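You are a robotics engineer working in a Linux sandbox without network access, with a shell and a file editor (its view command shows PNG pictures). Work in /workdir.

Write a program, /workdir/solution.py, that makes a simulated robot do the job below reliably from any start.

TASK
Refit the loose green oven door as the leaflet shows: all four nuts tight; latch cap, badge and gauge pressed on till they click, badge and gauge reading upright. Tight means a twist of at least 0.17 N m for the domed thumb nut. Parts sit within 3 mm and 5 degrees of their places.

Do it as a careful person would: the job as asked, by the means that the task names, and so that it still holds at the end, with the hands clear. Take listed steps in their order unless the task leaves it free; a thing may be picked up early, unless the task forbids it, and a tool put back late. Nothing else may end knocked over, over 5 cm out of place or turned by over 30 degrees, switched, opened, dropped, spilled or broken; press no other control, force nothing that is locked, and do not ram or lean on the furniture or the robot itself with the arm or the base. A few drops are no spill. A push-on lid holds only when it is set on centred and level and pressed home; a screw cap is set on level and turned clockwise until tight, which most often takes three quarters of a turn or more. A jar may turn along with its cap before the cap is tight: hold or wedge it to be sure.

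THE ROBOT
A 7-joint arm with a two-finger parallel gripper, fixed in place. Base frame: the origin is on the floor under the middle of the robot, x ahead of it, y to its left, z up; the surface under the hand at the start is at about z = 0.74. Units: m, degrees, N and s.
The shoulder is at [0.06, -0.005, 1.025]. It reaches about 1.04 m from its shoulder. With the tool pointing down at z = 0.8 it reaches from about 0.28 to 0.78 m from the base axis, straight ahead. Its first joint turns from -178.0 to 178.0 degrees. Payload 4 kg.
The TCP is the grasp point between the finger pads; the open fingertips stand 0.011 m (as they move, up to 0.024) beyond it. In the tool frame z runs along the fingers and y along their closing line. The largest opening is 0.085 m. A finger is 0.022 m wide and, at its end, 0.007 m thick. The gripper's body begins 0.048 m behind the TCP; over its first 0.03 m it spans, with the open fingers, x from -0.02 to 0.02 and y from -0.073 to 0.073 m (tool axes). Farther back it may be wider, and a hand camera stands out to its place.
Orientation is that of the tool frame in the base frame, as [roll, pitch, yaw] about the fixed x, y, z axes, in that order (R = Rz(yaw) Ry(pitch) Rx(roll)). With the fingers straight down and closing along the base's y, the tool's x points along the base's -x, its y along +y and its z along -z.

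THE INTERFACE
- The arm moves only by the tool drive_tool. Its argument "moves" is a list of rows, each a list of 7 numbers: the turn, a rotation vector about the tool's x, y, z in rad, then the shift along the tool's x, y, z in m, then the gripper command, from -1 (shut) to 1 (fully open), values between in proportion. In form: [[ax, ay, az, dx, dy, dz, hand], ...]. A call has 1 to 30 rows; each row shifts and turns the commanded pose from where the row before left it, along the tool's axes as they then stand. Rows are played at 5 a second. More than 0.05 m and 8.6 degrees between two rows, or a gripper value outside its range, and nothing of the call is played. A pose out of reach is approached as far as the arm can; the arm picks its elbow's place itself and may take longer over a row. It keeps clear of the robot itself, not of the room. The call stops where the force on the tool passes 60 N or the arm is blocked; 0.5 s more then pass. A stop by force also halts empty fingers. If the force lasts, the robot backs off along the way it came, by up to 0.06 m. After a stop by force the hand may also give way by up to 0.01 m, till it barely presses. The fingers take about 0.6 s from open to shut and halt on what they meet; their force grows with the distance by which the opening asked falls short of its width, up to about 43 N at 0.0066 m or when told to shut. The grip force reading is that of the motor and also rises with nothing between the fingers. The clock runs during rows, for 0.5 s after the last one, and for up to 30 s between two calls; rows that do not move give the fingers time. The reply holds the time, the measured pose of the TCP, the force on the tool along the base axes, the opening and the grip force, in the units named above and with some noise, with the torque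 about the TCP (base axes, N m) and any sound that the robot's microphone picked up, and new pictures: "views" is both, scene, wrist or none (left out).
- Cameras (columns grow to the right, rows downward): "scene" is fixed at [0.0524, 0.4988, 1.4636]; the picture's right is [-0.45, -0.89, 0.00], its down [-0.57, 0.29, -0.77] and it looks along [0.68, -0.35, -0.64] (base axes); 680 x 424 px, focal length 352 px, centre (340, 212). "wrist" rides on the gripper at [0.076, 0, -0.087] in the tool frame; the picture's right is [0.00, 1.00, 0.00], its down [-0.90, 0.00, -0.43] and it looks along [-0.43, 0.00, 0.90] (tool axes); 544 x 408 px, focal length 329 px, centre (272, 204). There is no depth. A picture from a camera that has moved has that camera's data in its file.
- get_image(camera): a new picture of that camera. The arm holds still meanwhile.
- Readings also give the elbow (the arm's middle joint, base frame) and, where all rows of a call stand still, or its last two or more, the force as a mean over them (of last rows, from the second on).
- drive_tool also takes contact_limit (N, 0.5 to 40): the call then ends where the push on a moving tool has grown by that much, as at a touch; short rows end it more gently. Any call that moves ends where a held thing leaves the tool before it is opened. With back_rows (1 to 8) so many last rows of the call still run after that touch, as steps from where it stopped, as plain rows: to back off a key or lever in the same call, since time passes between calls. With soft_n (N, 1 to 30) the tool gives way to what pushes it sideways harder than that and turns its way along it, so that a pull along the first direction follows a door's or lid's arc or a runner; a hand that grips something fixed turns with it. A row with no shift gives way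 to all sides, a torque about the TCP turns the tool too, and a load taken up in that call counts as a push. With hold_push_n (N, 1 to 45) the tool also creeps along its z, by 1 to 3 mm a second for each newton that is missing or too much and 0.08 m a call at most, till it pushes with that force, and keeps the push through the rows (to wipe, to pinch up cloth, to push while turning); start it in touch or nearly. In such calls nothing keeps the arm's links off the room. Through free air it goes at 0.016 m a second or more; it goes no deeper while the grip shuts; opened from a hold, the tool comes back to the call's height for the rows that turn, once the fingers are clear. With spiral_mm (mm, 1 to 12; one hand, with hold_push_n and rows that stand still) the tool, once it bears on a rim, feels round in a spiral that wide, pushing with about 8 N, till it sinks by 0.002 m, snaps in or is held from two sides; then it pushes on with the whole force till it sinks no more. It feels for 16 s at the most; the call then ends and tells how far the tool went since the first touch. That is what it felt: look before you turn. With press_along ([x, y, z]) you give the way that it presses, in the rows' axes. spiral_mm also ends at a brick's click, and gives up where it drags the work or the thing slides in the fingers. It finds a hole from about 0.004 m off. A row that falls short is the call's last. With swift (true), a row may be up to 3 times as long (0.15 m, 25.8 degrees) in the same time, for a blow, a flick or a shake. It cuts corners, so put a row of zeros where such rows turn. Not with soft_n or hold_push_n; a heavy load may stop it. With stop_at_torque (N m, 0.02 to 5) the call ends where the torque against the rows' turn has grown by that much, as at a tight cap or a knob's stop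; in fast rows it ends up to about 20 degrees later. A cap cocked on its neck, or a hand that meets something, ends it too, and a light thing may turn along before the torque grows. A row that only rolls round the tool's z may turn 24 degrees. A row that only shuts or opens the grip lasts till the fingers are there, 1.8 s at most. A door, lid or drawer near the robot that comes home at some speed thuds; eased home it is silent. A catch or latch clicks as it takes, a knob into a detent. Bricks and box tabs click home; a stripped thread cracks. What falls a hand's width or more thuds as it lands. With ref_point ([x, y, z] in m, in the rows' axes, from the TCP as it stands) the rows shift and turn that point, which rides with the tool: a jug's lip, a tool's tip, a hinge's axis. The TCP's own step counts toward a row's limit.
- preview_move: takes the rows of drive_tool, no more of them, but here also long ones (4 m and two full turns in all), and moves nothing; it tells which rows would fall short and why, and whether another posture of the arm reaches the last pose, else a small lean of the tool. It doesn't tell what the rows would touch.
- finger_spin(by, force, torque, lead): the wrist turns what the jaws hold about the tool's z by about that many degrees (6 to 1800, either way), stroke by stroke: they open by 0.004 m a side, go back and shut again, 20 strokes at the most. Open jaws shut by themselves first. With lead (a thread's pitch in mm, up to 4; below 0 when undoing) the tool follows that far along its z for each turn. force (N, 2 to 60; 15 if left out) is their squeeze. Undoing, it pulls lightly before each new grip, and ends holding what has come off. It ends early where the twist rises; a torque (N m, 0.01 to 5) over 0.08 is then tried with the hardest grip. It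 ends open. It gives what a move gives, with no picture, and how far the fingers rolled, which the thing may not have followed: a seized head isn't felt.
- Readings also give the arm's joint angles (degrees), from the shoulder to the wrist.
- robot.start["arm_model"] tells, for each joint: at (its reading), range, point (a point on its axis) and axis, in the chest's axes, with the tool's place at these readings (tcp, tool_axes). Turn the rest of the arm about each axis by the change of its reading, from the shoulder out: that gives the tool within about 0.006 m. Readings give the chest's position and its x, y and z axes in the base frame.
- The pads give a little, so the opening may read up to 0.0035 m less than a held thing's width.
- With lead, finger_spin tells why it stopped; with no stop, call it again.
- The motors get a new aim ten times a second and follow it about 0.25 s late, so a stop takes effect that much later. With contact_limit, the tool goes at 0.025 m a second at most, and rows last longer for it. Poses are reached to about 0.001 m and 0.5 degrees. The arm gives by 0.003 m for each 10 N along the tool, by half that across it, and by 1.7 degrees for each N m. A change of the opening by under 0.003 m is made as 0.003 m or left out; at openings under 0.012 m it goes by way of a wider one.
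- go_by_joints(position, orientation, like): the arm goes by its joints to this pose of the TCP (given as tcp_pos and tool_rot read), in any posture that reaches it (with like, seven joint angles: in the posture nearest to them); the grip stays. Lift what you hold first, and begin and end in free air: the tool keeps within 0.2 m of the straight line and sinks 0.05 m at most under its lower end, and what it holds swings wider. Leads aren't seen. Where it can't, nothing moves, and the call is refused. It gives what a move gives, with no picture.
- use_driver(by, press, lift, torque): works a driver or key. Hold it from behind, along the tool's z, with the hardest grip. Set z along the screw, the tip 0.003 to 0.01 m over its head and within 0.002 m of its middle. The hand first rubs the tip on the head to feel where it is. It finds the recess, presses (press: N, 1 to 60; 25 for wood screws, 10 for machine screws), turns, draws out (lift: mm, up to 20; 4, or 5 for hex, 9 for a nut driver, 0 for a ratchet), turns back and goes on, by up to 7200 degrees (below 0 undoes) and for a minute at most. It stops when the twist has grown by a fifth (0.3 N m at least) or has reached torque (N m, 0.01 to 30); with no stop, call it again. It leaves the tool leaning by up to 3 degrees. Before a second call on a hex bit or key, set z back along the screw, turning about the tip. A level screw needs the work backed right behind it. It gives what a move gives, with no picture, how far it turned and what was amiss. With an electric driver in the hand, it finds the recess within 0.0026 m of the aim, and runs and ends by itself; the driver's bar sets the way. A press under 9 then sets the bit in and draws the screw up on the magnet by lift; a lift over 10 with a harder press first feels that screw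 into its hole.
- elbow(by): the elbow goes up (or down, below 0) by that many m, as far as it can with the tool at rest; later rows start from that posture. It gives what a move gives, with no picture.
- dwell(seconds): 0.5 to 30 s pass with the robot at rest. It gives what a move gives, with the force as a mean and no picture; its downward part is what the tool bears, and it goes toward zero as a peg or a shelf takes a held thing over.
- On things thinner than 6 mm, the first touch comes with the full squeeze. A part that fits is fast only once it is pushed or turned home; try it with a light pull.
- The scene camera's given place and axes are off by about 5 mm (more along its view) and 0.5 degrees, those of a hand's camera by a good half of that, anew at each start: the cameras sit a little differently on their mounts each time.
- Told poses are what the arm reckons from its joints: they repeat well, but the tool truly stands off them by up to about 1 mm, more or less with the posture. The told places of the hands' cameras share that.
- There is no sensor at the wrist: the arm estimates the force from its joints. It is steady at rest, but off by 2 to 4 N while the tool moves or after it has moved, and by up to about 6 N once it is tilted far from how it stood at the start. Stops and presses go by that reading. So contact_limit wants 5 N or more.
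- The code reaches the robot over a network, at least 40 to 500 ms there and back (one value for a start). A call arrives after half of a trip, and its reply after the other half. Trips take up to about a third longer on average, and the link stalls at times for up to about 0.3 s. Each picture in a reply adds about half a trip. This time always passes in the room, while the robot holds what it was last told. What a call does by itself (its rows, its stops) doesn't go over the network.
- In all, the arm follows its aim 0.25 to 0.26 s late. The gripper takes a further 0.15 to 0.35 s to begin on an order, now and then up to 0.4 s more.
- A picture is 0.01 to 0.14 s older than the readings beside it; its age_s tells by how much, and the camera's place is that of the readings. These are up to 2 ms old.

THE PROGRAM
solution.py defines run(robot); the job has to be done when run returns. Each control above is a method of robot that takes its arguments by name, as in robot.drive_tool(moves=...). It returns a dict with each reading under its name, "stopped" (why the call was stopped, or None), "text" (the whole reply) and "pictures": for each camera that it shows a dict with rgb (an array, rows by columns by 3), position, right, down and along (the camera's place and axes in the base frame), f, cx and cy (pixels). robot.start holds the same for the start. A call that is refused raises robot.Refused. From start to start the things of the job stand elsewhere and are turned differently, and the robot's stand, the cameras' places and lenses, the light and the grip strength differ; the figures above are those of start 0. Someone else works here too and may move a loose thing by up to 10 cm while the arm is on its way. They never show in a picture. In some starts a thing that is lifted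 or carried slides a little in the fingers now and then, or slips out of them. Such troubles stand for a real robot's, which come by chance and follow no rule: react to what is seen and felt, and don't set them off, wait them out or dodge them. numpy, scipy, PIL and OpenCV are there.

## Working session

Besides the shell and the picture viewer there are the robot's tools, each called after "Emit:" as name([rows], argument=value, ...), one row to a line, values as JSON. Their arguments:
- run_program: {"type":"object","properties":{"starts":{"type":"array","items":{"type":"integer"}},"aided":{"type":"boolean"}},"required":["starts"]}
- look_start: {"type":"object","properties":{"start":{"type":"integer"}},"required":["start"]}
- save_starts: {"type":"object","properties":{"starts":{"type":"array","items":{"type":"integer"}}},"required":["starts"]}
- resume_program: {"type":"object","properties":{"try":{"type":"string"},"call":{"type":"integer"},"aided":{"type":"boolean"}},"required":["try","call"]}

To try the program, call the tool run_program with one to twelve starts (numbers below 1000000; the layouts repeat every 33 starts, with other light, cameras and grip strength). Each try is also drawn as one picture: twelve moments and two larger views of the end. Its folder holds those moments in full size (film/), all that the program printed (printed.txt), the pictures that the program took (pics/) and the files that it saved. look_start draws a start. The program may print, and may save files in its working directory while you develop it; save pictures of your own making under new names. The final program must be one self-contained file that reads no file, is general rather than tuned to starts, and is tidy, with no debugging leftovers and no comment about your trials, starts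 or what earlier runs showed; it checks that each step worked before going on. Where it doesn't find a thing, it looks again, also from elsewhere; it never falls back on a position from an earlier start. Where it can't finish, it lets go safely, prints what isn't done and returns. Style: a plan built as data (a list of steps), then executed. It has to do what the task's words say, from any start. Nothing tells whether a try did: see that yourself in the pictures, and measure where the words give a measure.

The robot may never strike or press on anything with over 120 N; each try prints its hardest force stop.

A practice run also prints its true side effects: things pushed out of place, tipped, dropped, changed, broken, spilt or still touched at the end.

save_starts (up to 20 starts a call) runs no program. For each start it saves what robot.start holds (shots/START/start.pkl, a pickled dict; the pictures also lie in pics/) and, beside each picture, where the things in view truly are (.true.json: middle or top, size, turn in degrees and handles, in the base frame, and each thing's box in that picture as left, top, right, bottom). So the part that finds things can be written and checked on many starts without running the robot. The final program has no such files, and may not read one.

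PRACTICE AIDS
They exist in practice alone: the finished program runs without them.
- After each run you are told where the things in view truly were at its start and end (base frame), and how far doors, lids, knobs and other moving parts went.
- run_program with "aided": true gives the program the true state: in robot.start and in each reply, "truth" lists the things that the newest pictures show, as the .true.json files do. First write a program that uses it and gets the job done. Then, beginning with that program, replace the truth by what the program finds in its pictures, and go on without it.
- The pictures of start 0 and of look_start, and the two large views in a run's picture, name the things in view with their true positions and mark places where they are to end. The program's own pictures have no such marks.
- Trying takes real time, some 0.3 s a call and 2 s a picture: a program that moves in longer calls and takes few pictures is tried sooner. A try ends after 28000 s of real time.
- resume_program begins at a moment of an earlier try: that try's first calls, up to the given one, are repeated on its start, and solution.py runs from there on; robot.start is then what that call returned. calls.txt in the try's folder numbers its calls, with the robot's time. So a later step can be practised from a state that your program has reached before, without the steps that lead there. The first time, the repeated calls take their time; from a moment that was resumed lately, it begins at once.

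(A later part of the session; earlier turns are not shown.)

Emit:
run_program(starts=[133,135,136,138,141,143,147,152,155,158,160,162], aided=true)

```text
start 133: the program ran to its end; ended at 556 s after 209 calls; force stops 0; side effects: none; picture: runs/014_start133/film.png
truly, at the start (base frame, m): hinge strap middle [0.408, -0.333, 0.751], turned 126.0 degrees; hinge strap middle [0.605, -0.298, 0.751], turned 17.0 degrees; handle pillar middle [0.344, 0.278, 0.753], turned -140.0 degrees; handle pillar middle [0.293, 0.268, 0.753], turned 150.0 degrees; handle bar middle [0.549, 0.226, 0.745], turned -171.0 degrees; latch bush middle [0.292, 0.223, 0.744], turned -121.0 degrees; latch bar middle [0.526, 0.283, 0.757], turned 0.0 degrees; domed thumb nut middle [0.3, -0.123, 0.749], turned -50.0 degrees; domed thumb nut middle [0.319, -0.392, 0.749], turned -14.0 degrees; domed thumb nut middle [0.491, -0.268, 0.749], turned -9.0 degrees; domed thumb nut middle [0.632, -0.406, 0.749], turned 69.0 degrees; latch cap middle [0.415, 0.293, 0.747], turned -110.0 degrees; name badge middle [0.708, 0.289, 0.745], turned 109.0 degrees; heat gauge middle [0.291, 0.006, 0.749], turned -60.0 degrees; loose oven door middle [0.475, -0.03, 0.78], turned -90.0 degrees; leaflet middle [0.735, -0.02, 0.873], turned -89.0 degrees
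truly, at the end (base frame, m):

start 135: the program ran to its end; ended at 560 s after 197 calls; force stops 0; side effects: none; picture: runs/014_start135/film.png
truly, at the start (base frame, m): hinge strap middle [0.721, 0.207, 0.751], turned -127.0 degrees; hinge strap middle [0.668, 0.046, 0.751], turned 36.0 degrees; handle pillar middle [0.151, 0.423, 0.753], turned -155.0 degrees; handle pillar middle [0.375, 0.745, 0.753], turned 140.0 degrees; handle bar middle [0.261, 0.503, 0.745], turned 36.0 degrees; latch bush middle [0.043, 0.46, 0.744], turned 100.0 degrees; latch bar middle [0.244, 0.555, 0.757], turned 41.0 degrees; domed thumb nut middle [0.465, 0.039, 0.749], turned -45.0 degrees; domed thumb nut middle [0.592, 0.065, 0.749], turned 86.0 degrees; domed thumb nut middle [0.258, 0.224, 0.749], turned -164.0 degrees; domed thumb nut middle [0.601, 0.145, 0.749], turned -158.0 degrees; latch cap middle [0.12, 0.504, 0.747], turned -23.0 degrees; name badge middle [0.188, 0.626, 0.745], turned 87.0 degrees; heat gauge middle [0.119, 0.37, 0.749], turned 177.0 degrees
truly, at the end (base frame, m): hinge strap middle [0.718, 0.208, 0.751], turned -135.0 degrees; hinge strap middle [0.663, 0.056, 0.754], turned 59.0 degrees; handle pillar middle [0.101, 0.353, 0.75], turned 145.0 degrees; handle pillar middle [0.373, 0.745, 0.753], turned 139.0 degrees; handle bar middle [0.26, 0.502, 0.745], turned 39.0 degrees; latch bush middle [0.042, 0.461, 0.744], turned 88.0 degrees; latch bar middle [0.457, 0.258, 0.791], turned -25.0 degrees; domed thumb nut middle [0.463, 0.039, 0.749], turned -33.0 degrees; domed thumb nut middle [0.59, 0.063, 0.749], turned 94.0 degrees; domed thumb nut middle [0.283, 0.232, 0.749], turned -168.0 degrees; domed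 thumb nut middle [0.533, 0.195, 0.783], turned -142.0 degrees; latch cap middle [0.122, 0.497, 0.747], turned -37.0 degrees; name badge middle [0.191, 0.631, 0.745], turned 98.0 degrees; heat gauge middle [0.057, 0.418, 0.749], turned 176.0 degrees; loose oven door middle [0.428, 0.315, 0.78], turned -45.0 degrees; leaflet middle [0.56, 0.552, 0.873], turned -43.0 degrees

start 136: the program ran to its end; ended at 551 s after 194 calls; force stops 0; side effects: none; picture: runs/014_start136/film.png
truly, at the start (base frame, m): hinge strap middle [0.547, -0.277, 0.751], turned 14.0 degrees; hinge strap middle [0.689, -0.387, 0.751], turned -176.0 degrees; handle pillar middle [0.398, 0.054, 0.753], turned 56.0 degrees; handle pillar middle [0.478, 0.378, 0.753], turned -39.0 degrees; handle bar middle [0.536, 0.212, 0.745], turned -179.0 degrees; latch bush middle [0.528, 0.27, 0.744], turned -7.0 degrees; latch bar middle [0.7, 0.232, 0.757], turned 29.0 degrees; domed thumb nut middle [0.54, -0.386, 0.749], turned -107.0 degrees; domed thumb nut middle [0.398, -0.205, 0.749], turned -29.0 degrees; domed thumb nut middle [0.49, -0.402, 0.749], turned 173.0 degrees; domed thumb nut middle [0.39, -0.152, 0.749], turned 33.0 degrees; latch cap middle [0.652, 0.357, 0.747], turned -119.0 degrees; name badge middle [0.826, 0.364, 0.745], turned 118.0 degrees; heat gauge middle [0.471, 0.313, 0.749], turned -119.0 degrees; loose oven door middle [0.575, -0.03, 0.78], turned -90.0 degrees; leaflet middle [0.835, -0.05, 0.873], turned -88.0 degrees
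truly, at the end (base frame, m): hinge strap middle [0.549, -0.278, 0.751], turned 14.0 degrees; hinge strap middle [0.691, -0.378, 0.751], turned 163.0 degrees; handle pillar middle [0.397, 0.054, 0.753], turned 38.0 degrees; handle pillar middle [0.494, 0.417, 0.75], turned -22.0 degrees; handle bar middle [0.532, 0.188, 0.75], turned 175.0 degrees; latch bush middle [0.53, 0.27, 0.744], turned -17.0 degrees; latch bar middle [0.558, -0.091, 0.791], turned -68.0 degrees; domed thumb nut middle [0.489, -0.338, 0.749], turned -92.0 degrees; domed thumb nut middle [0.399, -0.207, 0.749], turned -21.0 degrees; domed thumb nut middle [0.495, -0.4, 0.749], turned 178.0 degrees; domed thumb nut middle [0.391, -0.146, 0.749], turned 57.0 degrees; latch cap middle [0.638, 0.363, 0.747], turned -106.0 degrees; name badge middle [0.833, 0.372, 0.745], turned 134.0 degrees; heat gauge middle [0.475, 0.302, 0.749], turned -114.0 degrees; model hotplate lid middle [0.55, -0.46, 0.746], turned -87.0 degrees; model hotplate lid middle [0.48, -0.46, 0.746], turned -88.0 degrees

start 138: the program ran to its end; ended at 568 s after 198 calls; force stops 0; side effects: none; picture: runs/014_start138/film.png
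truly, at the start (base frame, m): hinge strap middle [0.571, 0.193, 0.751], turned -144.0 degrees; hinge strap middle [0.721, 0.211, 0.751], turned -126.0 degrees; handle pillar middle [0.135, 0.433, 0.753], turned 153.0 degrees; handle bar middle [0.205, 0.509, 0.745], turned -128.0 degrees; latch bar middle [0.215, 0.632, 0.757], turned 46.0 degrees; domed thumb nut middle [0.553, -0.041, 0.749], turned 164.0 degrees; domed thumb nut middle [0.665, 0.248, 0.749], turned -108.0 degrees; domed thumb nut middle [0.529, 0.034, 0.749], turned 151.0 degrees; domed thumb nut middle [0.571, 0.089, 0.749], turned 21.0 degrees; latch cap middle [0.291, 0.207, 0.747], turned -167.0 degrees; name badge middle [0.298, 0.717, 0.745], turned -41.0 degrees; heat gauge middle [0.249, 0.816, 0.749], turned -100.0 degrees; model hotplate lid middle [0.629, -0.021, 0.746], turned -43.0 degrees; model hotplate lid middle [0.679, 0.028, 0.746], turned -42.0 degrees; model unit carcass middle [0.707, -0.054, 0.776], turned -42.0 degrees; model worktop middle [0.646, -0.115, 0.744], turned -42.0 degrees
truly, at the end (base frame, m): hinge strap middle [0.573, 0.191, 0.751], turned -131.0 degrees; hinge strap middle [0.684, 0.211, 0.751], turned -175.0 degrees; handle pillar middle [0.135, 0.432, 0.753], turned 141.0 degrees; handle bar middle [0.201, 0.511, 0.745], turned -104.0 degrees; latch bush middle [0.377, 0.309, 0.778], turned -17.0 degrees; latch bar middle [0.227, 0.64, 0.757], turned 44.0 degrees; domed thumb nut middle [0.55, -0.042, 0.749], turned 156.0 degrees; domed thumb nut middle [0.672, 0.248, 0.749], turned -103.0 degrees; domed thumb nut middle [0.526, 0.036, 0.749], turned 163.0 degrees; domed thumb nut middle [0.569, 0.091, 0.749], turned 26.0 degrees; latch cap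 middle [0.302, 0.218, 0.747], turned 83.0 degrees; name badge middle [0.28, 0.695, 0.749], turned -41.0 degrees; heat gauge middle [0.264, 0.82, 0.749], turned -90.0 degrees; leaflet middle [0.601, 0.504, 0.873], turned -46.0 degrees; model wallpaper wall middle [0.87, 0.071, 0.843], turned -45.0 degrees; model tile panel middle [0.839, 0.039, 0.81], turned -45.0 degrees

start 141: the program ran to its end; ended at 597 s after 194 calls; force stops 0; side effects: none; picture: runs/014_start141/film.png
truly, at the start (base frame, m): hinge strap middle [0.679, 0.226, 0.751], turned 52.0 degrees; hinge strap middle [0.754, 0.15, 0.751], turned 115.0 degrees; handle pillar middle [0.235, 0.5, 0.753], turned -12.0 degrees; handle pillar middle [0.327, 0.823, 0.753], turned -94.0 degrees; handle bar middle [0.423, 0.625, 0.745], turned 45.0 degrees; latch bush middle [0.259, 0.7, 0.744], turned -30.0 degrees; latch bar middle [0.231, 0.591, 0.757], turned 21.0 degrees; domed thumb nut middle [0.603, 0.106, 0.749], turned 131.0 degrees; domed thumb nut middle [0.444, 0.123, 0.749], turned 161.0 degrees; domed thumb nut middle [0.713, 0.09, 0.749], turned 165.0 degrees; domed thumb nut middle [0.536, 0.067, 0.749], turned -6.0 degrees; latch cap middle [0.23, 0.319, 0.747], turned 16.0 degrees; name badge middle [0.107, 0.501, 0.745], turned 46.0 degrees; heat gauge middle [0.046, 0.541, 0.749], turned 96.0 degrees; loose oven door middle [0.463, 0.35, 0.78], turned -45.0 degrees
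truly, at the end (base frame, m): hinge strap middle [0.679, 0.227, 0.751], turned 58.0 degrees; hinge strap middle [0.745, 0.14, 0.751], turned 127.0 degrees; handle pillar middle [0.234, 0.501, 0.753], turned -8.0 degrees; handle pillar middle [0.324, 0.821, 0.753], turned -106.0 degrees; handle bar middle [0.4, 0.6, 0.745], turned 45.0 degrees; latch bush middle [0.236, 0.693, 0.744], turned -111.0 degrees; latch bar middle [0.241, 0.595, 0.757], turned 21.0 degrees; domed thumb nut middle [0.582, 0.108, 0.749], turned 139.0 degrees; domed thumb nut middle [0.442, 0.125, 0.749], turned 168.0 degrees; domed thumb nut middle [0.731, 0.061, 0.752], turned -21.0 degrees; domed thumb nut middle [0.538, 0.063, 0.749], turned 7.0 degrees; latch cap middle [0.273, 0.278, 0.747], turned 15.0 degrees; name badge middle [0.105, 0.507, 0.745], turned 46.0 degrees; heat gauge middle [0.481, 0.327, 0.783], turned 4.0 degrees; model hotplate lid middle [0.7, -0.021, 0.746], turned -43.0 degrees; model hotplate lid middle [0.75, 0.028, 0.746], turned -42.0 degrees

start 143: the program ran to its end; ended at 586 s after 215 calls; force stops 0; side effects: none; picture: runs/014_start143/film.png
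truly, at the start (base frame, m): hinge strap middle [0.636, 0.295, 0.751], turned 30.0 degrees; hinge strap middle [0.77, 0.271, 0.751], turned -140.0 degrees; handle pillar middle [0.298, 0.707, 0.753], turned -12.0 degrees; handle pillar middle [0.158, 0.543, 0.753], turned -36.0 degrees; handle bar middle [0.273, 0.62, 0.745], turned 44.0 degrees; latch bush middle [0.2, 0.674, 0.744], turned 30.0 degrees; latch bar middle [0.104, 0.611, 0.757], turned 26.0 degrees; domed thumb nut middle [0.25, 0.299, 0.749], turned 149.0 degrees; domed thumb nut middle [0.578, 0.158, 0.749], turned 143.0 degrees; domed thumb nut middle [0.53, 0.176, 0.749], turned -6.0 degrees; domed thumb nut middle [0.463, 0.133, 0.749], turned 21.0 degrees; latch cap middle [0.136, 0.441, 0.747], turned 160.0 degrees; name badge middle [0.259, 0.821, 0.745], turned 68.0 degrees; heat gauge middle [0.008, 0.612, 0.749], turned 38.0 degrees; loose oven door middle [0.393, 0.421, 0.78], turned -45.0 degrees
truly, at the end (base frame, m): hinge strap middle [0.634, 0.292, 0.751], turned 37.0 degrees; hinge strap middle [0.777, 0.266, 0.751], turned -166.0 degrees; handle pillar middle [0.3, 0.705, 0.753], turned -12.0 degrees; handle pillar middle [0.184, 0.545, 0.75], turned -75.0 degrees; handle bar middle [0.273, 0.621, 0.745], turned 36.0 degrees; latch bush middle [0.201, 0.673, 0.744], turned 45.0 degrees; latch bar middle [0.136, 0.592, 0.757], turned 17.0 degrees; domed thumb nut middle [0.266, 0.292, 0.752], turned 123.0 degrees; domed thumb nut middle [0.575, 0.16, 0.749], turned 146.0 degrees; domed thumb nut middle [0.529, 0.185, 0.749], turned -1.0 degrees; domed thumb nut middle [0.488, 0.154, 0.749], turned -117.0 degrees; latch cap middle [0.365, 0.395, 0.781], turned 142.0 degrees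; name badge middle [0.257, 0.815, 0.745], turned 69.0 degrees; heat gauge middle [-0.016, 0.603, 0.749], turned 41.0 degrees; model hotplate lid middle [0.679, 0.099, 0.746], turned -42.0 degrees; model hotplate lid middle [0.629, 0.049, 0.746], turned -43.0 degrees

start 147: the program ran to its end; ended at 592 s after 193 calls; force stops 0; side effects: none; picture: runs/014_start147/film.png
truly, at the start (base frame, m): hinge strap middle [0.395, -0.315, 0.751], turned 3.0 degrees; hinge strap middle [0.487, -0.404, 0.751], turned 7.0 degrees; handle pillar middle [0.243, -0.088, 0.753], turned 84.0 degrees; handle pillar middle [0.487, 0.319, 0.753], turned -31.0 degrees; handle bar middle [0.501, 0.17, 0.745], turned -1.0 degrees; latch bush middle [0.256, 0.103, 0.744], turned 92.0 degrees; latch bar middle [0.561, 0.236, 0.757], turned 15.0 degrees; domed thumb nut middle [0.525, -0.335, 0.749], turned -42.0 degrees; domed thumb nut middle [0.24, -0.316, 0.749], turned -104.0 degrees; domed thumb nut middle [0.359, -0.422, 0.749], turned 97.0 degrees; domed thumb nut middle [0.39, -0.464, 0.749], turned -176.0 degrees; latch cap middle [0.239, -0.041, 0.747], turned 124.0 degrees; name badge middle [0.278, 0.178, 0.745], turned -160.0 degrees; heat gauge middle [0.338, 0.321, 0.749], turned 168.0 degrees; loose oven door middle [0.425, -0.08, 0.78], turned -90.0 degrees
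truly, at the end (base frame, m): hinge strap middle [0.395, -0.316, 0.751], turned 8.0 degrees; hinge strap middle [0.573, -0.448, 0.751], turned 1.0 degrees; handle pillar middle [0.241, -0.091, 0.753], turned 90.0 degrees; handle pillar middle [0.407, -0.079, 0.787], turned -78.0 degrees; handle bar middle [0.5, 0.17, 0.745], turned -1.0 degrees; latch bush middle [0.258, 0.095, 0.744], turned 97.0 degrees; latch bar middle [0.57, 0.234, 0.757], turned 15.0 degrees; domed thumb nut middle [0.533, -0.34, 0.749], turned -64.0 degrees; domed thumb nut middle [0.263, -0.324, 0.749], turned -84.0 degrees; domed thumb nut middle [0.364, -0.416, 0.749], turned 75.0 degrees; domed thumb nut middle [0.39, -0.464, 0.749], turned -176.0 degrees; latch cap middle [0.241, -0.038, 0.751], turned 24.0 degrees; name badge middle [0.278, 0.172, 0.745], turned -156.0 degrees; loose oven door middle [0.425, -0.08, 0.78], turned -90.0 degrees; leaflet middle [0.694, -0.053, 0.873], turned -89.0 degrees

start 152: the program ran to its end; ended at 608 s after 202 calls; force stops 0; side effects: none; picture: runs/014_start152/film.png
truly, at the start (base frame, m): hinge strap middle [0.531, -0.325, 0.751], turned -14.0 degrees; hinge strap middle [0.544, -0.395, 0.751], turned -2.0 degrees; handle pillar middle [0.51, 0.336, 0.753], turned -94.0 degrees; handle pillar middle [0.576, 0.328, 0.753], turned -57.0 degrees; handle bar middle [0.553, 0.167, 0.745], turned -1.0 degrees; latch bush middle [0.384, 0.171, 0.744], turned 83.0 degrees; latch bar middle [0.519, 0.212, 0.757], turned -3.0 degrees; domed thumb nut middle [0.302, -0.272, 0.749], turned 18.0 degrees; domed thumb nut middle [0.628, -0.443, 0.749], turned -21.0 degrees; domed thumb nut middle [0.334, -0.37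, 0.749], turned 32.0 degrees; domed thumb nut middle [0.698, -0.376, 0.749], turned -120.0 degrees; latch cap middle [0.315, 0.179, 0.747], turned 22.0 degrees; name badge middle [0.653, 0.306, 0.745], turned 53.0 degrees; heat gauge middle [0.337, 0.321, 0.749], turned 67.0 degrees; leaflet middle [0.736, -0.008, 0.873], turned -90.0 degrees; loose oven door middle [0.475, -0.08, 0.78], turned -90.0 degrees
truly, at the end (base frame, m): hinge strap middle [0.53, -0.325, 0.751], turned -14.0 degrees; hinge strap middle [0.538, -0.39, 0.751], turned 2.0 degrees; handle pillar middle [0.489, 0.351, 0.75], turned -126.0 degrees; handle pillar middle [0.575, 0.329, 0.753], turned -53.0 degrees; handle bar middle [0.552, 0.164, 0.745], turned -2.0 degrees; latch bush middle [0.383, 0.171, 0.744], turned 72.0 degrees; latch bar middle [0.523, 0.21, 0.757], turned -3.0 degrees; domed thumb nut middle [0.313, -0.257, 0.749], turned 1.0 degrees; domed thumb nut middle [0.707, -0.435, 0.749], turned -30.0 degrees; domed thumb nut middle [0.33, -0.359, 0.749], turned 21.0 degrees; domed thumb nut middle [0.459, -0.082, 0.783], turned -105.0 degrees; latch cap middle [0.154, 0.092, 0.053], turned 21.0 degrees; name badge middle [0.652, 0.306, 0.745], turned 53.0 degrees; heat gauge middle [0.32, 0.316, 0.749], turned 67.0 degrees; loose oven door middle [0.475, -0.08, 0.78], turned -90.0 degrees; model hotplate lid middle [0.38, -0.51, 0.746], turned -88.0 degrees

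start 155: the program ran to its end; ended at 591 s after 191 calls; force stops 0; side effects: none; picture: runs/014_start155/film.png
truly, at the start (base frame, m): hinge strap middle [0.594, 0.062, 0.751], turned -43.0 degrees; hinge strap middle [0.748, 0.171, 0.751], turned -138.0 degrees; handle pillar middle [0.194, 0.548, 0.753], turned -67.0 degrees; handle pillar middle [0.228, 0.405, 0.753], turned 92.0 degrees; handle bar middle [0.141, 0.584, 0.745], turned 23.0 degrees; latch bush middle [0.318, 0.304, 0.744], turned -147.0 degrees; latch bar middle [0.299, 0.649, 0.757], turned 57.0 degrees; domed thumb nut middle [0.365, 0.268, 0.749], turned 101.0 degrees; domed thumb nut middle [0.583, 0.195, 0.749], turned -49.0 degrees; domed thumb nut middle [0.687, 0.314, 0.749], turned 144.0 degrees; domed thumb nut middle [0.751, 0.391, 0.749], turned -61.0 degrees; latch cap middle [0.269, 0.379, 0.747], turned 41.0 degrees; name badge middle [0.307, 0.786, 0.745], turned 44.0 degrees; heat gauge middle [0.224, 0.672, 0.749], turned -78.0 degrees; loose oven door middle [0.463, 0.421, 0.78], turned -45.0 degrees; model hotplate lid middle [0.7, 0.049, 0.746], turned -43.0 degrees
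truly, at the end (base frame, m):

start 158: the program ran to its end; ended at 513 s after 193 calls; force stops 0; side effects: none; picture: runs/014_start158/film.png
truly, at the start (base frame, m): hinge strap middle [0.632, -0.349, 0.751], turned -120.0 degrees; hinge strap middle [0.424, -0.396, 0.751], turned -174.0 degrees; handle pillar middle [0.299, 0.251, 0.753], turned 15.0 degrees; handle pillar middle [0.381, 0.337, 0.753], turned 119.0 degrees; handle bar middle [0.329, 0.201, 0.745], turned 179.0 degrees; latch bush middle [0.352, 0.251, 0.744], turned 96.0 degrees; latch bar middle [0.557, 0.25, 0.757], turned -27.0 degrees; domed thumb nut middle [0.444, -0.313, 0.749], turned -2.0 degrees; domed thumb nut middle [0.312, -0.205, 0.749], turned -92.0 degrees; domed thumb nut middle [0.306, -0.306, 0.749], turned 165.0 degrees; domed thumb nut middle [0.288, -0.018, 0.749], turned -26.0 degrees; latch cap middle [0.443, 0.352, 0.747], turned -77.0 degrees; name badge middle [0.666, 0.33, 0.745], turned -76.0 degrees; heat gauge middle [0.511, 0.334, 0.749], turned 0.0 degrees; loose oven door middle [0.475, -0.03, 0.78], turned -90.0 degrees
truly, at the end (base frame, m): hinge strap middle [0.632, -0.345, 0.751], turned -136.0 degrees; hinge strap middle [0.43, -0.416, 0.755], turned -161.0 degrees; handle pillar middle [0.299, 0.249, 0.753], turned -10.0 degrees; handle bar middle [0.329, 0.194, 0.745], turned -177.0 degrees; latch bush middle [0.433, -0.051, 0.778], turned 37.0 degrees; latch bar middle [0.561, 0.248, 0.757], turned -27.0 degrees; domed thumb nut middle [0.422, -0.287, 0.749], turned -2.0 degrees; domed thumb nut middle [0.313, -0.232, 0.749], turned -89.0 degrees; domed thumb nut middle [0.321, -0.313, 0.749], turned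 150.0 degrees; domed thumb nut middle [0.29, -0.017, 0.749], turned -36.0 degrees; name badge middle [0.666, 0.33, 0.745], turned -76.0 degrees; heat gauge middle [0.528, 0.331, 0.749], turned 8.0 degrees; leaflet middle [0.736, -0.013, 0.873], turned -91.0 degrees; loose oven door middle [0.475, -0.03, 0.78], turned -90.0 degrees
980, in look
    self.arm.go(*goals, rest=1, views='wrist')
    ~~~~~~~~~~~^^^^^^^^^^^^^^^^^^^^^^^^^^^^^^^
  File "solution.py", line 197, in go
    raise Trouble('the arm falls short of a pose')
<run_path>.Trouble: the arm falls short of a pose

During handling of the above exception, another exception occurred:

Traceback (most recent call last):
  File "solution.py", line 1399, in run
    try: _run(_Spy(robot))
         ~~~~^^^^^^^^^^^^^
  File "solution.py", line 1448, in _run
    _say('!!', e); job.held = None; job.let_go()
                                    ~~~~~~~~~~^^
  File "solution.py", line 1132, in let_go
    arm.go(within_reach(raised(arm.aim, 0.04)), step=0.02, rest=1)
    ~~~~~~^^^^^^^^^^^^^^^^^^^^^^^^^^^^^^^^^^^^^^^^^^^^^^^^^^^^^^^^
  File "solution.py", line 197, in go
    raise Trouble('the arm falls short of a pose')
<run_path>.Trouble: the arm falls short of a pose

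start 160: the program ran to its end; ended at 541 s after 195 calls; force stops 0; side effects: none; picture: runs/014_start160/film.png
truly, at the start (base frame, m): hinge strap middle [0.509, 0.252, 0.751], turned 45.0 degrees; hinge strap middle [0.685, 0.331, 0.751], turned 178.0 degrees; handle pillar middle [0.134, 0.738, 0.753], turned 166.0 degrees; handle pillar middle [-0.015, 0.524, 0.753], turned 111.0 degrees; handle bar middle [0.078, 0.406, 0.745], turned 135.0 degrees; latch bush middle [0.143, 0.578, 0.744], turned 153.0 degrees; latch bar middle [0.058, 0.656, 0.757], turned 131.0 degrees; domed thumb nut middle [0.321, 0.175, 0.749], turned -60.0 degrees; domed thumb nut middle [0.6, 0.219, 0.749], turned -97.0 degrees; domed thumb nut middle [0.454, 0.091, 0.749], turned 141.0 degrees; domed thumb nut middle [0.382, 0.145, 0.749], turned 159.0 degrees; latch cap middle [0.209, 0.75, 0.747], turned -87.0 degrees; name badge middle [0.093, 0.693, 0.745], turned -53.0 degrees; heat gauge middle [0.028, 0.592, 0.749], turned 29.0 degrees; loose oven door middle [0.322, 0.421, 0.78], turned -45.0 degrees; leaflet middle [0.465, 0.657, 0.873], turned -47.0 degrees
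truly, at the end (base frame, m): hinge strap middle [0.503, 0.256, 0.751], turned 47.0 degrees; hinge strap middle [0.679, 0.384, 0.751], turned 162.0 degrees; handle pillar middle [0.131, 0.739, 0.753], turned 149.0 degrees; handle pillar middle [-0.036, 0.539, 0.75], turned 44.0 degrees; handle bar middle [0.08, 0.405, 0.745], turned 136.0 degrees; latch bush middle [0.142, 0.575, 0.744], turned 149.0 degrees; latch bar middle [0.056, 0.663, 0.757], turned 127.0 degrees; domed thumb nut middle [0.322, 0.178, 0.749], turned -42.0 degrees; domed thumb nut middle [0.602, 0.221, 0.749], turned -86.0 degrees; domed thumb nut middle [0.452, 0.093, 0.749], turned 141.0 degrees; domed thumb nut middle [0.335, 0.39, 0.783], turned 114.0 degrees; latch cap middle [0.211, 0.66, 0.751], turned 89.0 degrees; name badge middle [0.08, 0.678, 0.745], turned -46.0 degrees; heat gauge middle [0.032, 0.592, 0.749], turned 27.0 degrees; loose oven door middle [0.322, 0.421, 0.78], turned -45.0 degrees; leaflet middle [0.465, 0.657, 0.873], turned -47.0 degrees

start 162: the program ran to its end; ended at 520 s after 187 calls; force stops 0; side effects: none; picture: runs/014_start162/film.png
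truly, at the start (base frame, m): hinge strap middle [0.489, -0.281, 0.751], turned -8.0 degrees; hinge strap middle [0.491, -0.35, 0.751], turned -6.0 degrees; handle pillar middle [0.242, 0.289, 0.753], turned -8.0 degrees; handle pillar middle [0.637, 0.198, 0.753], turned -137.0 degrees; handle bar middle [0.496, 0.195, 0.745], turned 3.0 degrees; latch bush middle [0.286, 0.283, 0.744], turned -80.0 degrees; latch bar middle [0.502, 0.307, 0.757], turned -20.0 degrees; domed thumb nut middle [0.32, -0.345, 0.749], turned 74.0 degrees; domed thumb nut middle [0.391, -0.407, 0.749], turned -128.0 degrees; domed thumb nut middle [0.252, -0.114, 0.749], turned 131.0 degrees; domed thumb nut middle [0.322, -0.27, 0.749], turned 69.0 degrees; latch cap middle [0.696, 0.263, 0.747], turned -177.0 degrees; name badge middle [0.37, 0.246, 0.745], turned -116.0 degrees; heat gauge middle [0.439, 0.397, 0.749], turned 106.0 degrees; loose oven door middle [0.425, -0.03, 0.78], turned -90.0 degrees; leaflet middle [0.679, -0.074, 0.873], turned -90.0 degrees
truly, at the end (base frame, m): hinge strap middle [0.489, -0.279, 0.751], turned -8.0 degrees; hinge strap middle [0.492, -0.348, 0.751], turned -21.0 degrees; handle pillar middle [0.24, 0.286, 0.753], turned -16.0 degrees; handle pillar middle [0.636, 0.197, 0.753], turned -153.0 degrees; handle bar middle [0.499, 0.203, 0.745], turned 15.0 degrees; latch bush middle [0.286, 0.282, 0.744], turned -71.0 degrees; latch bar middle [0.512, 0.306, 0.757], turned -19.0 degrees; domed thumb nut middle [0.416, -0.067, 0.783], turned 24.0 degrees; domed thumb nut middle [0.46, -0.416, 0.749], turned -131.0 degrees; domed thumb nut middle [0.252, -0.114, 0.749], turned 131.0 degrees; domed thumb nut middle [0.24, -0.248, 0.749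], turned 104.0 degrees; latch cap middle [0.619, 0.325, 0.747], turned -152.0 degrees; name badge middle [0.368, 0.245, 0.745], turned -117.0 degrees; heat gauge middle [0.458, 0.404, 0.749], turned 97.0 degrees; leaflet middle [0.679, -0.074, 0.873], turned -90.0 degrees; model hotplate lid middle [0.4, -0.46, 0.746], turned -87.0 degrees
```

```bash
cd /workdir; ls; ls runs | tail -30; wc -l dev/src/*.py
```

```text
dev
pics
runs
shots
solution.py
start0
tmp
011_start25
011_start34
011_start38
011_start7
011_start9
012_start4
013_start104
013_start106
013_start108
013_start109
013_start111
013_start112
013_start114
013_start117
013_start121
013_start124
013_start129
013_start131
014_start133
014_start135
014_start136
014_start138
014_start141
014_start143
014_start147
014_start152
014_start155
014_start158
014_start160
014_start162
   64 dev/src/a_geometry.py
  151 dev/src/b_arm.py
  157 dev/src/c_shapes.py
  150 dev/src/d_views.py
  222 dev/src/e_finding.py
  113 dev/src/f_grips.py
  483 dev/src/g_job.py
 1340 total
```

```bash
cd /workdir/dev; cat src/a_geometry.py src/b_arm.py src/c_shapes.py
```

```text
import itertools
import re
from dataclasses import dataclass

import cv2
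import numpy as np
from scipy.spatial import ConvexHull, cKDTree
from scipy.spatial.transform import Rotation as Rot

MM = 1e-3
TABLE = 0.74
inv, norm = np.linalg.inv, np.linalg.norm


class Trouble(Exception):
    """A step did not work."""


# ---------------------------------------------------------------- geometry

def pose(p=(0, 0, 0), yaw=0.0):
    T = np.eye(4)
    c, s = np.cos(np.radians(yaw)), np.sin(np.radians(yaw))
    T[:2, :2], T[:3, 3] = [[c, -s], [s, c]], p
    return T


def screw(shift=(0, 0, 0), turn=(0, 0, 0)):
    T = np.eye(4)
    T[:3, :3], T[:3, 3] = Rot.from_rotvec(turn).as_matrix(), shift
    return T


def apply(T, points):
    return np.asarray(points, float) @ T[:3, :3].T + T[:3, 3]


def raised(T, height):
    return pose((0, 0, height)) @ T


def wrap(angle):
    return (angle + 180.0) % 360.0 - 180.0


def heading(T):
    return np.degrees(np.arctan2(T[1, 0], T[0, 0]))


def turn_of(T):
    return Rot.from_matrix(T[:3, :3]).as_rotvec()


def downward(p, yaw, lean=0.0):
    """Tool pose with the fingers down and the camera towards yaw; lean swings the fingers that way."""
    return pose(p, yaw) @ screw(turn=(0, -np.radians(lean), 0)) @ np.diag([1.0, -1.0, -1.0, 1.0])


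def tilt_and_yaw(T):
    axis = np.cross((0, 0, -1.0), T[:3, 2])
    tilt = axis / max(norm(axis), 1e-9) * np.arctan2(norm(axis), -T[2, 2])
    return tilt, heading(screw(turn=-tilt) @ T)


# ---------------------------------------------------------------- the arm

SHOULDER = np.array([0.06, 0.0, 1.025])
UPPER_ARM, FOREARM, HAND = 0.421, 0.314, 0.310
NEAREST, FARTHEST, WRIST_BEND = 0.26, 0.722, 112.0
OPEN = 85 * MM
CAMERA_AT, CAMERA_AXIS = np.array([0.076, 0, -0.086]), np.array([-0.43, 0, 0.903])


def wrist_of(T):
    """The wrist's centre, from the shoulder."""
    return T[:3, 3] - HAND * T[:3, 2] - SHOULDER


def bearing(T):
    x, y, _ = wrist_of(T)
    return np.degrees(np.arctan2(y, x))


def winding(T):
    """About how far the last joint is turned from its middle."""
    return wrap(tilt_and_yaw(T)[1] - bearing(T))


def stretch(T):
    """+1 where a pose is too far for the arm, -1 where it is too near, else 0."""
    w = wrist_of(T)
    d = norm(w)
    if not NEAREST < d < FARTHEST:
        return 1 if d > NEAREST else -1
    slope = np.arcsin(w[2] / d) - np.arccos((FOREARM ** 2 + d ** 2 - UPPER_ARM ** 2) / (2 * FOREARM * d))
    forearm = np.r_[np.cos(slope) * w[:2] / norm(w[:2]), np.sin(slope)]
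    return int(forearm @ T[:3, 2] < np.cos(np.radians(WRIST_BEND)))


def within_reach(T):
    """The pose, shifted towards or away from the robot as far as the arm needs."""
    T = T.copy()
    outward = wrist_of(T)[:2] / norm(wrist_of(T)[:2])
    for _ in range(150):
        if not stretch(T):
            break
        T[:2, 3] -= stretch(T) * 2 * MM * outward
    return T


def vantage(target, yaw, lean, distance):
    """A tool pose whose camera looks at target, swung about it where the arm needs that."""
    T = pose(target) @ downward((0, 0, 0), yaw, lean) @ pose(-CAMERA_AXIS * distance - CAMERA_AT)
    for _ in range(25):
        if not stretch(T):
            break
        across = np.cross(wrist_of(T), (0, 0, 1.0))
        swing = screw(turn=across / norm(across) * np.radians(2) * stretch(T))
        T = pose(target) @ swing @ pose(-np.asarray(target)) @ T
    return within_reach(T)


class Arm:
    """Turns goals into rows and keeps track of the pose that the robot was told."""

    def __init__(self, robot):
        self.robot, self.opening, self.sounds = robot, OPEN, set()
        self.note(robot.start)

    def note(self, reply, aim=None):
        self.reply = reply
        self.sounds.update(re.findall(r'\w+', str(reply.get('heard', ''))))
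        self.at = screw(reply['tcp_pos'], Rot.from_euler('xyz', reply['tool_rot'], degrees=True).as_rotvec())
        miss = None if aim is None or reply['stopped'] else inv(aim) @ self.at
        if miss is None or norm(miss[:3, 3]) > 2.5 * MM or norm(turn_of(miss)) > np.radians(1.5):
            self.aim, self.landings = self.at, 1
        else:
            self.landings = min(self.landings + 1, 6)
            self.aim = aim @ screw(miss[:3, 3] / self.landings, turn_of(miss) / self.landings)
        return reply

    @property
    def width(self):
        return self.reply['grip_width']

    def play(self, path, **options):
        """Drives through a list of poses; options hold for the last call."""
        while True:
            now, path = path[:30], path[30:]
            steps = [inv(a) @ b for a, b in zip([self.aim] + now, now)]
            rows = [[*map(float, turn_of(s)), *map(float, s[:3, 3]), float(2 * self.opening / OPEN - 1)]
                    for s in steps]
            reply = self.note(self.robot.drive_tool(moves=rows, **({} if path else options)), now[-1])
            if not path or reply['stopped']:
                return reply

    def set_fingers(self, opening, **options):
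        self.opening = opening
        return self.note(self.play([self.aim], **options))

    def bear(self, push, rows, **options):
        """Pushes along the tool with that force, standing still for so many rows."""
        return self.note(self.play([self.aim] * rows, hold_push_n=push, **options))

    def route(self, goals, step):
        path, wound = [self.aim], self.reply['joint angles'][6]
        yaw = bearing(self.aim) + wound + wrap(winding(self.aim) - wound)
        for goal in goals:
            start = path[-1]
            a = np.r_[start[:3, 3], tilt_and_yaw(start)[0], yaw]
            yaw = bearing(goal) + winding(goal)
            b = np.r_[goal[:3, 3], tilt_and_yaw(goal)[0], yaw]
            turn = np.hypot(b[6] - a[6], np.degrees(norm(b[3:6] - a[3:6])))
            n = int(np.ceil(max(norm(b[:3] - a[:3]) / step, turn / 8.2, 1)))
            while True:
                leg = [within_reach(screw(q[:3], q[3:6]) @ downward((0, 0, 0), q[6]))
                       for q in np.linspace(a, b, n + 1)[1:-1]] + [goal]
                steps = [inv(p) @ q for p, q in zip([start] + leg, leg)]
                if all(norm(s[:3, 3]) < 0.049 and norm(turn_of(s)) < np.radians(8.5) for s in steps):
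                    break
                if n > 150:
                    raise Trouble('the arm finds no way there')
                n += 1
            path += leg
        return path[1:]

    def go(self, *goals, step=0.047, rest=0, **options):
        """Moves in free air; makes sure of getting there."""
        for _ in range(3):
            reply = self.play(self.route(goals, step) + [goals[-1]] * rest, **options)
            if reply['stopped']:
                raise Trouble('the arm was stopped on its way: ' + reply['stopped'])
            miss = inv(goals[-1]) @ self.at
            if norm(miss[:3, 3]) < 3 * MM and norm(turn_of(miss)) < np.radians(2):
                return reply
            goals = goals[-1:]
        raise Trouble('the arm falls short of a pose')

    def lift_elbow(self):
        if abs(self.reply['joint angles'][2]) > 30:
            self.note(self.robot.elbow(by=0.2))

    def unwind(self, towards):
        """Takes up the plain elbow-up posture, high over the table and facing that way."""
        for radius, height, aside in ((0.42, 1.04, 0), (0.50, 1.02, 0), (0.42, 1.10, 25), (0.42, 1.10, -25)):
            yaw = float(towards + aside)
            goal = downward(apply(pose((*SHOULDER[:2], height), yaw), (radius, 0, 0)), yaw, 10)
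            angles = Rot.from_matrix(goal[:3, :3]).as_euler('xyz', degrees=True)
            try:
                return self.note(self.robot.go_by_joints(position=goal[:3, 3].tolist(), orientation=angles.tolist(),
                                                         like=[yaw, 15, 0, 90, 0, 65, 0]))
            except self.robot.Refused:
                continue


# ---------------------------------------------------------------- shapes (in mm)

def lattice(xs, ys, zs, spacing):
    axes = [np.linspace(a, b, int(np.ceil((b - a) / spacing)) + 1) for a, b in (xs, ys, zs)]
    return np.stack(np.meshgrid(*axes), -1).reshape(-1, 3)


def circle(r, z, x=0.0, y=0.0, n=32):
    a = np.arange(n) * 2 * np.pi / n
    return np.c_[x + r * np.cos(a), y + r * np.sin(a), np.full(n, z)]


def turned(profile, x=0.0, y=0.0, n=32):
    return np.vstack([circle(r, z, x, y, n) for r, z in profile])


def oblong(x0, x1, width, z, radii, inset=0.0, y=0.0):
    (left, right), h = radii, width / 2
    corners = [(x1 - right, h - right, right), (x0 + left, h - left, left),
               (x0 + left, left - h, left), (x1 - right, right - h, right)]
    return np.array([(cx + max(r - inset, 0.05) * np.cos(a), y + cy + max(r - inset, 0.05) * np.sin(a), z)
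                     for k, (cx, cy, r) in enumerate(corners) for a in (k + np.linspace(0, 1, 6)) * np.pi / 2])


def slab(x0, x1, width, z0, z1, radii, fillet, y=0.0):
    return np.vstack([oblong(x0, x1, width, z, radii, fillet * (1 - np.cos(a)), y)
                      for a in np.linspace(0, np.pi / 2, 4 if fillet > 2 else 2)
                      for z in (z0 + fillet * (1 - np.sin(a)), z1 - fillet * (1 - np.sin(a)))])


def pin(x, y, r, foot, top):
    return turned([(r, foot), (r, top - 1.1), (r - 1.1, top)], x, y, 16)


class Rim:
    """A closed line on a thing; dark where its inside is darker than its outside."""

    def __init__(self, points, weight=1.0, dark=False):
        self.points, self.weight, self.dark = points * MM, weight, dark
        self.skin = self.points[::4]

    def line(self, pixels):
        return np.arange(len(pixels))

    def hides(self, eye, points):
        return np.zeros(len(points), bool)


class Lump(Rim):
    """A convex piece of a thing, seen by its outline."""

    def __init__(self, points, weight=1.0, dark=False):
        super().__init__(points, weight, dark)
        self.faces = np.unique(ConvexHull(self.points).equations.round(7), axis=0)
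        low, high = self.points.min(0), self.points.max(0)
        skin = lattice((low[0], high[0]), (low[1], high[1]), (0, 0), 4.5 * MM)
        roof = self.faces[self.faces[:, 2] > 0.05]
        skin[:, 2] = (-(skin @ roof[:, :3].T + roof[:, 3]) / roof[:, 2]).min(1)
        self.skin = np.vstack([skin[(skin @ self.faces[:, :3].T + self.faces[:, 3]).max(1) < 0.5 * MM],
                               self.points[self.points[:, 2] > (low[2] + high[2]) / 2 - MM][::2]])

    def line(self, pixels):
        return cv2.convexHull(pixels.astype(np.float32), clockwise=True, returnPoints=False)[:, 0]

    def hides(self, eye, points):
        a = self.faces[:, :3] @ eye + self.faces[:, 3] + 0.4 * MM
        b = points @ self.faces[:, :3].T + self.faces[:, 3] + 0.4 * MM
        t = a / (a - b + 1e-12)
        enter = np.where((a > 0) & (b <= 0), t, 0).max(1)
        leave = np.where((a <= 0) & (b > 0), t, 1).min(1)
        return (enter < leave) & ~((a > 0) & (b > 0)).any(1)


def hidden(shape, T, eye, points):
    eye, points = apply(inv(T), eye), apply(inv(T), points)
    return np.any([piece.hides(eye, points) for piece in shape], axis=0)


def skin(shape, T):
    """Points all over the upper side of a shape."""
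    return apply(T, np.vstack([piece.skin for piece in shape]))


LEAFLET = [Rim(np.array([(-210, 0, 0), (210, 0, 0)]), 0.3),
           *[Rim(np.array([(u, 0, 0), (u, v, z)])) for u in (-210, 210) for v, z in ((100, 198), (193, 1))]]
DOOR_HALF, DOOR_TOP = (194.65, 134.4), 34.0
DOOR = [Lump(slab(-194.65, 194.65, 268.8, 0, DOOR_TOP, (10, 10), 9.9), 0.3, dark=True),
        Lump(slab(-180, -166, 28, DOOR_TOP, 41.3, (0.6, 0.6), 0.5, y=-60)),
        Rim(circle(23.5, 38, 25, 70)), Rim(circle(27, 38, 25, 70)),
        Lump(pin(-95, -60, 3.6, DOOR_TOP, 58)),
        *[Lump(pin(135, v, 3.0, DOOR_TOP, 54)) for v in (75, -75)],
        *[Lump(pin(102, v, 2.9, DOOR_TOP, 42)) for v in (75, -75)],
        *[Lump(pin(u, -85, 2.2, DOOR_TOP, 39.5)) for u in (-10, 60)],
        *[Lump(pin(u, 25, 2.9, DOOR_TOP, 80)) for u in (-172, -72)],
        *[Lump(pin(-173, v, 2.5, 41.3, 55)) for v in (-49, -71)]]


@dataclass(eq=False)
class Kind:
    name: str
    shape: list
    look: list                  # areas seen from above, the outline first, each with its log brightness on the table
    width: float                # between the fingers
    height: float
    length: float = 0.0         # 0 for a round thing
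    level: float = 8.0          # the height at which it has that look
    cue: float = 0.1            # how far to go by colour (the straps) or parallax (the rest) instead
    domed: bool = False         # glossy and without edges: the fingers find its middle better than the camera

    @property
    def turns_matter(self):
        return bool(self.length) or self.name == 'gauge'


def _kinds():
    def bar(length, width, radius):
        return oblong(-length / 2, length / 2, width, 0, (radius, radius))

    knuckle = turned([(11.2, -15), (11.2, 15)], n=24)[:, [0, 2, 1]] + (57.3, 0, 11.3)
    yield Kind('hinge strap',
               [Lump(slab(-69, 50, 22.4, 0, 11.3, (5.4, 5.4), 0.8)), Lump(knuckle),
                Rim(circle(3.75, 11.3, -52.3), dark=True), Rim(circle(3.75, 11.3, -19.3), dark=True)],
               [(bar(138, 23, 5), -0.8), (oblong(46, 69, 32, 0, (2, 2)), -0.8),
                (circle(3.7, 0, -52.3), -1.3), (circle(3.7, 0, -19.3), -1.3)], 22.4, 22.5, 138, cue=0.5)
    yield Kind('nut', [Lump(turned([(12.3, 0), (12.4, 8.8), (10.6, 12), (6.6, 15.6), (2.6, 18)]))],
               [(circle(12.5, 0), -0.17), (circle(10, 0), -0.07), (circle(7.5, 0), 0.05)], 24.2, 18,
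               cue=0.6, domed=True)
    yield Kind('latch bush',
               [Lump(turned([(10.7, 0), (10.7, 8)])), Rim(circle(10.5, 8), 0.5), Rim(circle(4.5, 8), dark=True)],
               [(circle(10.7, 0), -0.15), (circle(4.5, 0), -1.0)], 21.6, 8)
    yield Kind('latch bar',
               [Lump(slab(-65, 64, 13.5, 0, 8, (2.8, 5.2), 0.8)), Rim(circle(4.7, 8, 52.2), dark=True),
                Lump(turned([(4.8, 16), (7.7, 19.6), (7.7, 32), (5.8, 34)], 4.2), 2.0, dark=True)],
               [(bar(129, 13.5, 4), -0.05), (circle(4.7, 0, 52.2), -1.0), (circle(8, 0, 4.2), -0.6)], 13.8, 34, 130)
    yield Kind('latch cap', [Lump(turned([(10.9, 0), (11, 10.5), (7.2, 13.9), (2, 15)]), dark=True)],
               [(circle(11.3, 0), -1.1)], 22, 15, domed=True)
    yield Kind('pillar',
               [Lump(turned([(9.8, 0), (9.8, 26)])), Rim(circle(9.6, 26), 0.5), Rim(circle(3.3, 26), dark=True)],
               [(circle(14, 0), -0.15), (circle(9.8, 0), 0.15), (circle(3.3, 0), -0.9)], 19.4, 26, level=26)
    yield Kind('handle bar',
               [Lump(slab(-66, 64.5, 19.2, 0, 10.5, (4, 8.3), 1.5)),
                Rim(circle(4.3, 10.5, -51.2), dark=True), Rim(circle(4.3, 10.5, 48.8), dark=True)],
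               [(oblong(-66, 64.5, 19.2, 0, (4, 8.3)), 0.1),
                (circle(4.3, 0, -51.2), -0.9), (circle(4.3, 0, 48.8), -0.9)], 19.8, 11, 132)
    yield Kind('gauge', [Lump(turned([(21.7, 0), (22, 17.5)])), Rim(circle(20, 17))],
               [(circle(22, 0), 0.15), (circle(8, 0), 0.08)], 44, 18, level=17)
    yield Kind('badge',
               [Lump(slab(-50, 50, 28, 0, 9.7, (0.6, 0.6), 0.5)),
                Rim(oblong(-46, 46, 19.2, 9.7, (1.5, 1.5)), 0.4), Rim(oblong(-47.3, 47.3, 21.6, 9.7, (2.5, 2.5)), 0.4)],
               [(bar(100, 28, 1), 0.1), (bar(80, 8, 1), -0.15)], 28, 10, 100)
    yield Kind('hotplate lid', [Lump(turned([(15.5, 0), (15.5, 6), (10, 10), (3, 11)]))],
               [(circle(15.3, 0), 0.05)], 31, 11, cue=0.5)


KINDS = STRAP, NUT, BUSH, LATCH, CAP, PILLAR, HANDLE, GAUGE, BADGE, LID = list(_kinds())
```

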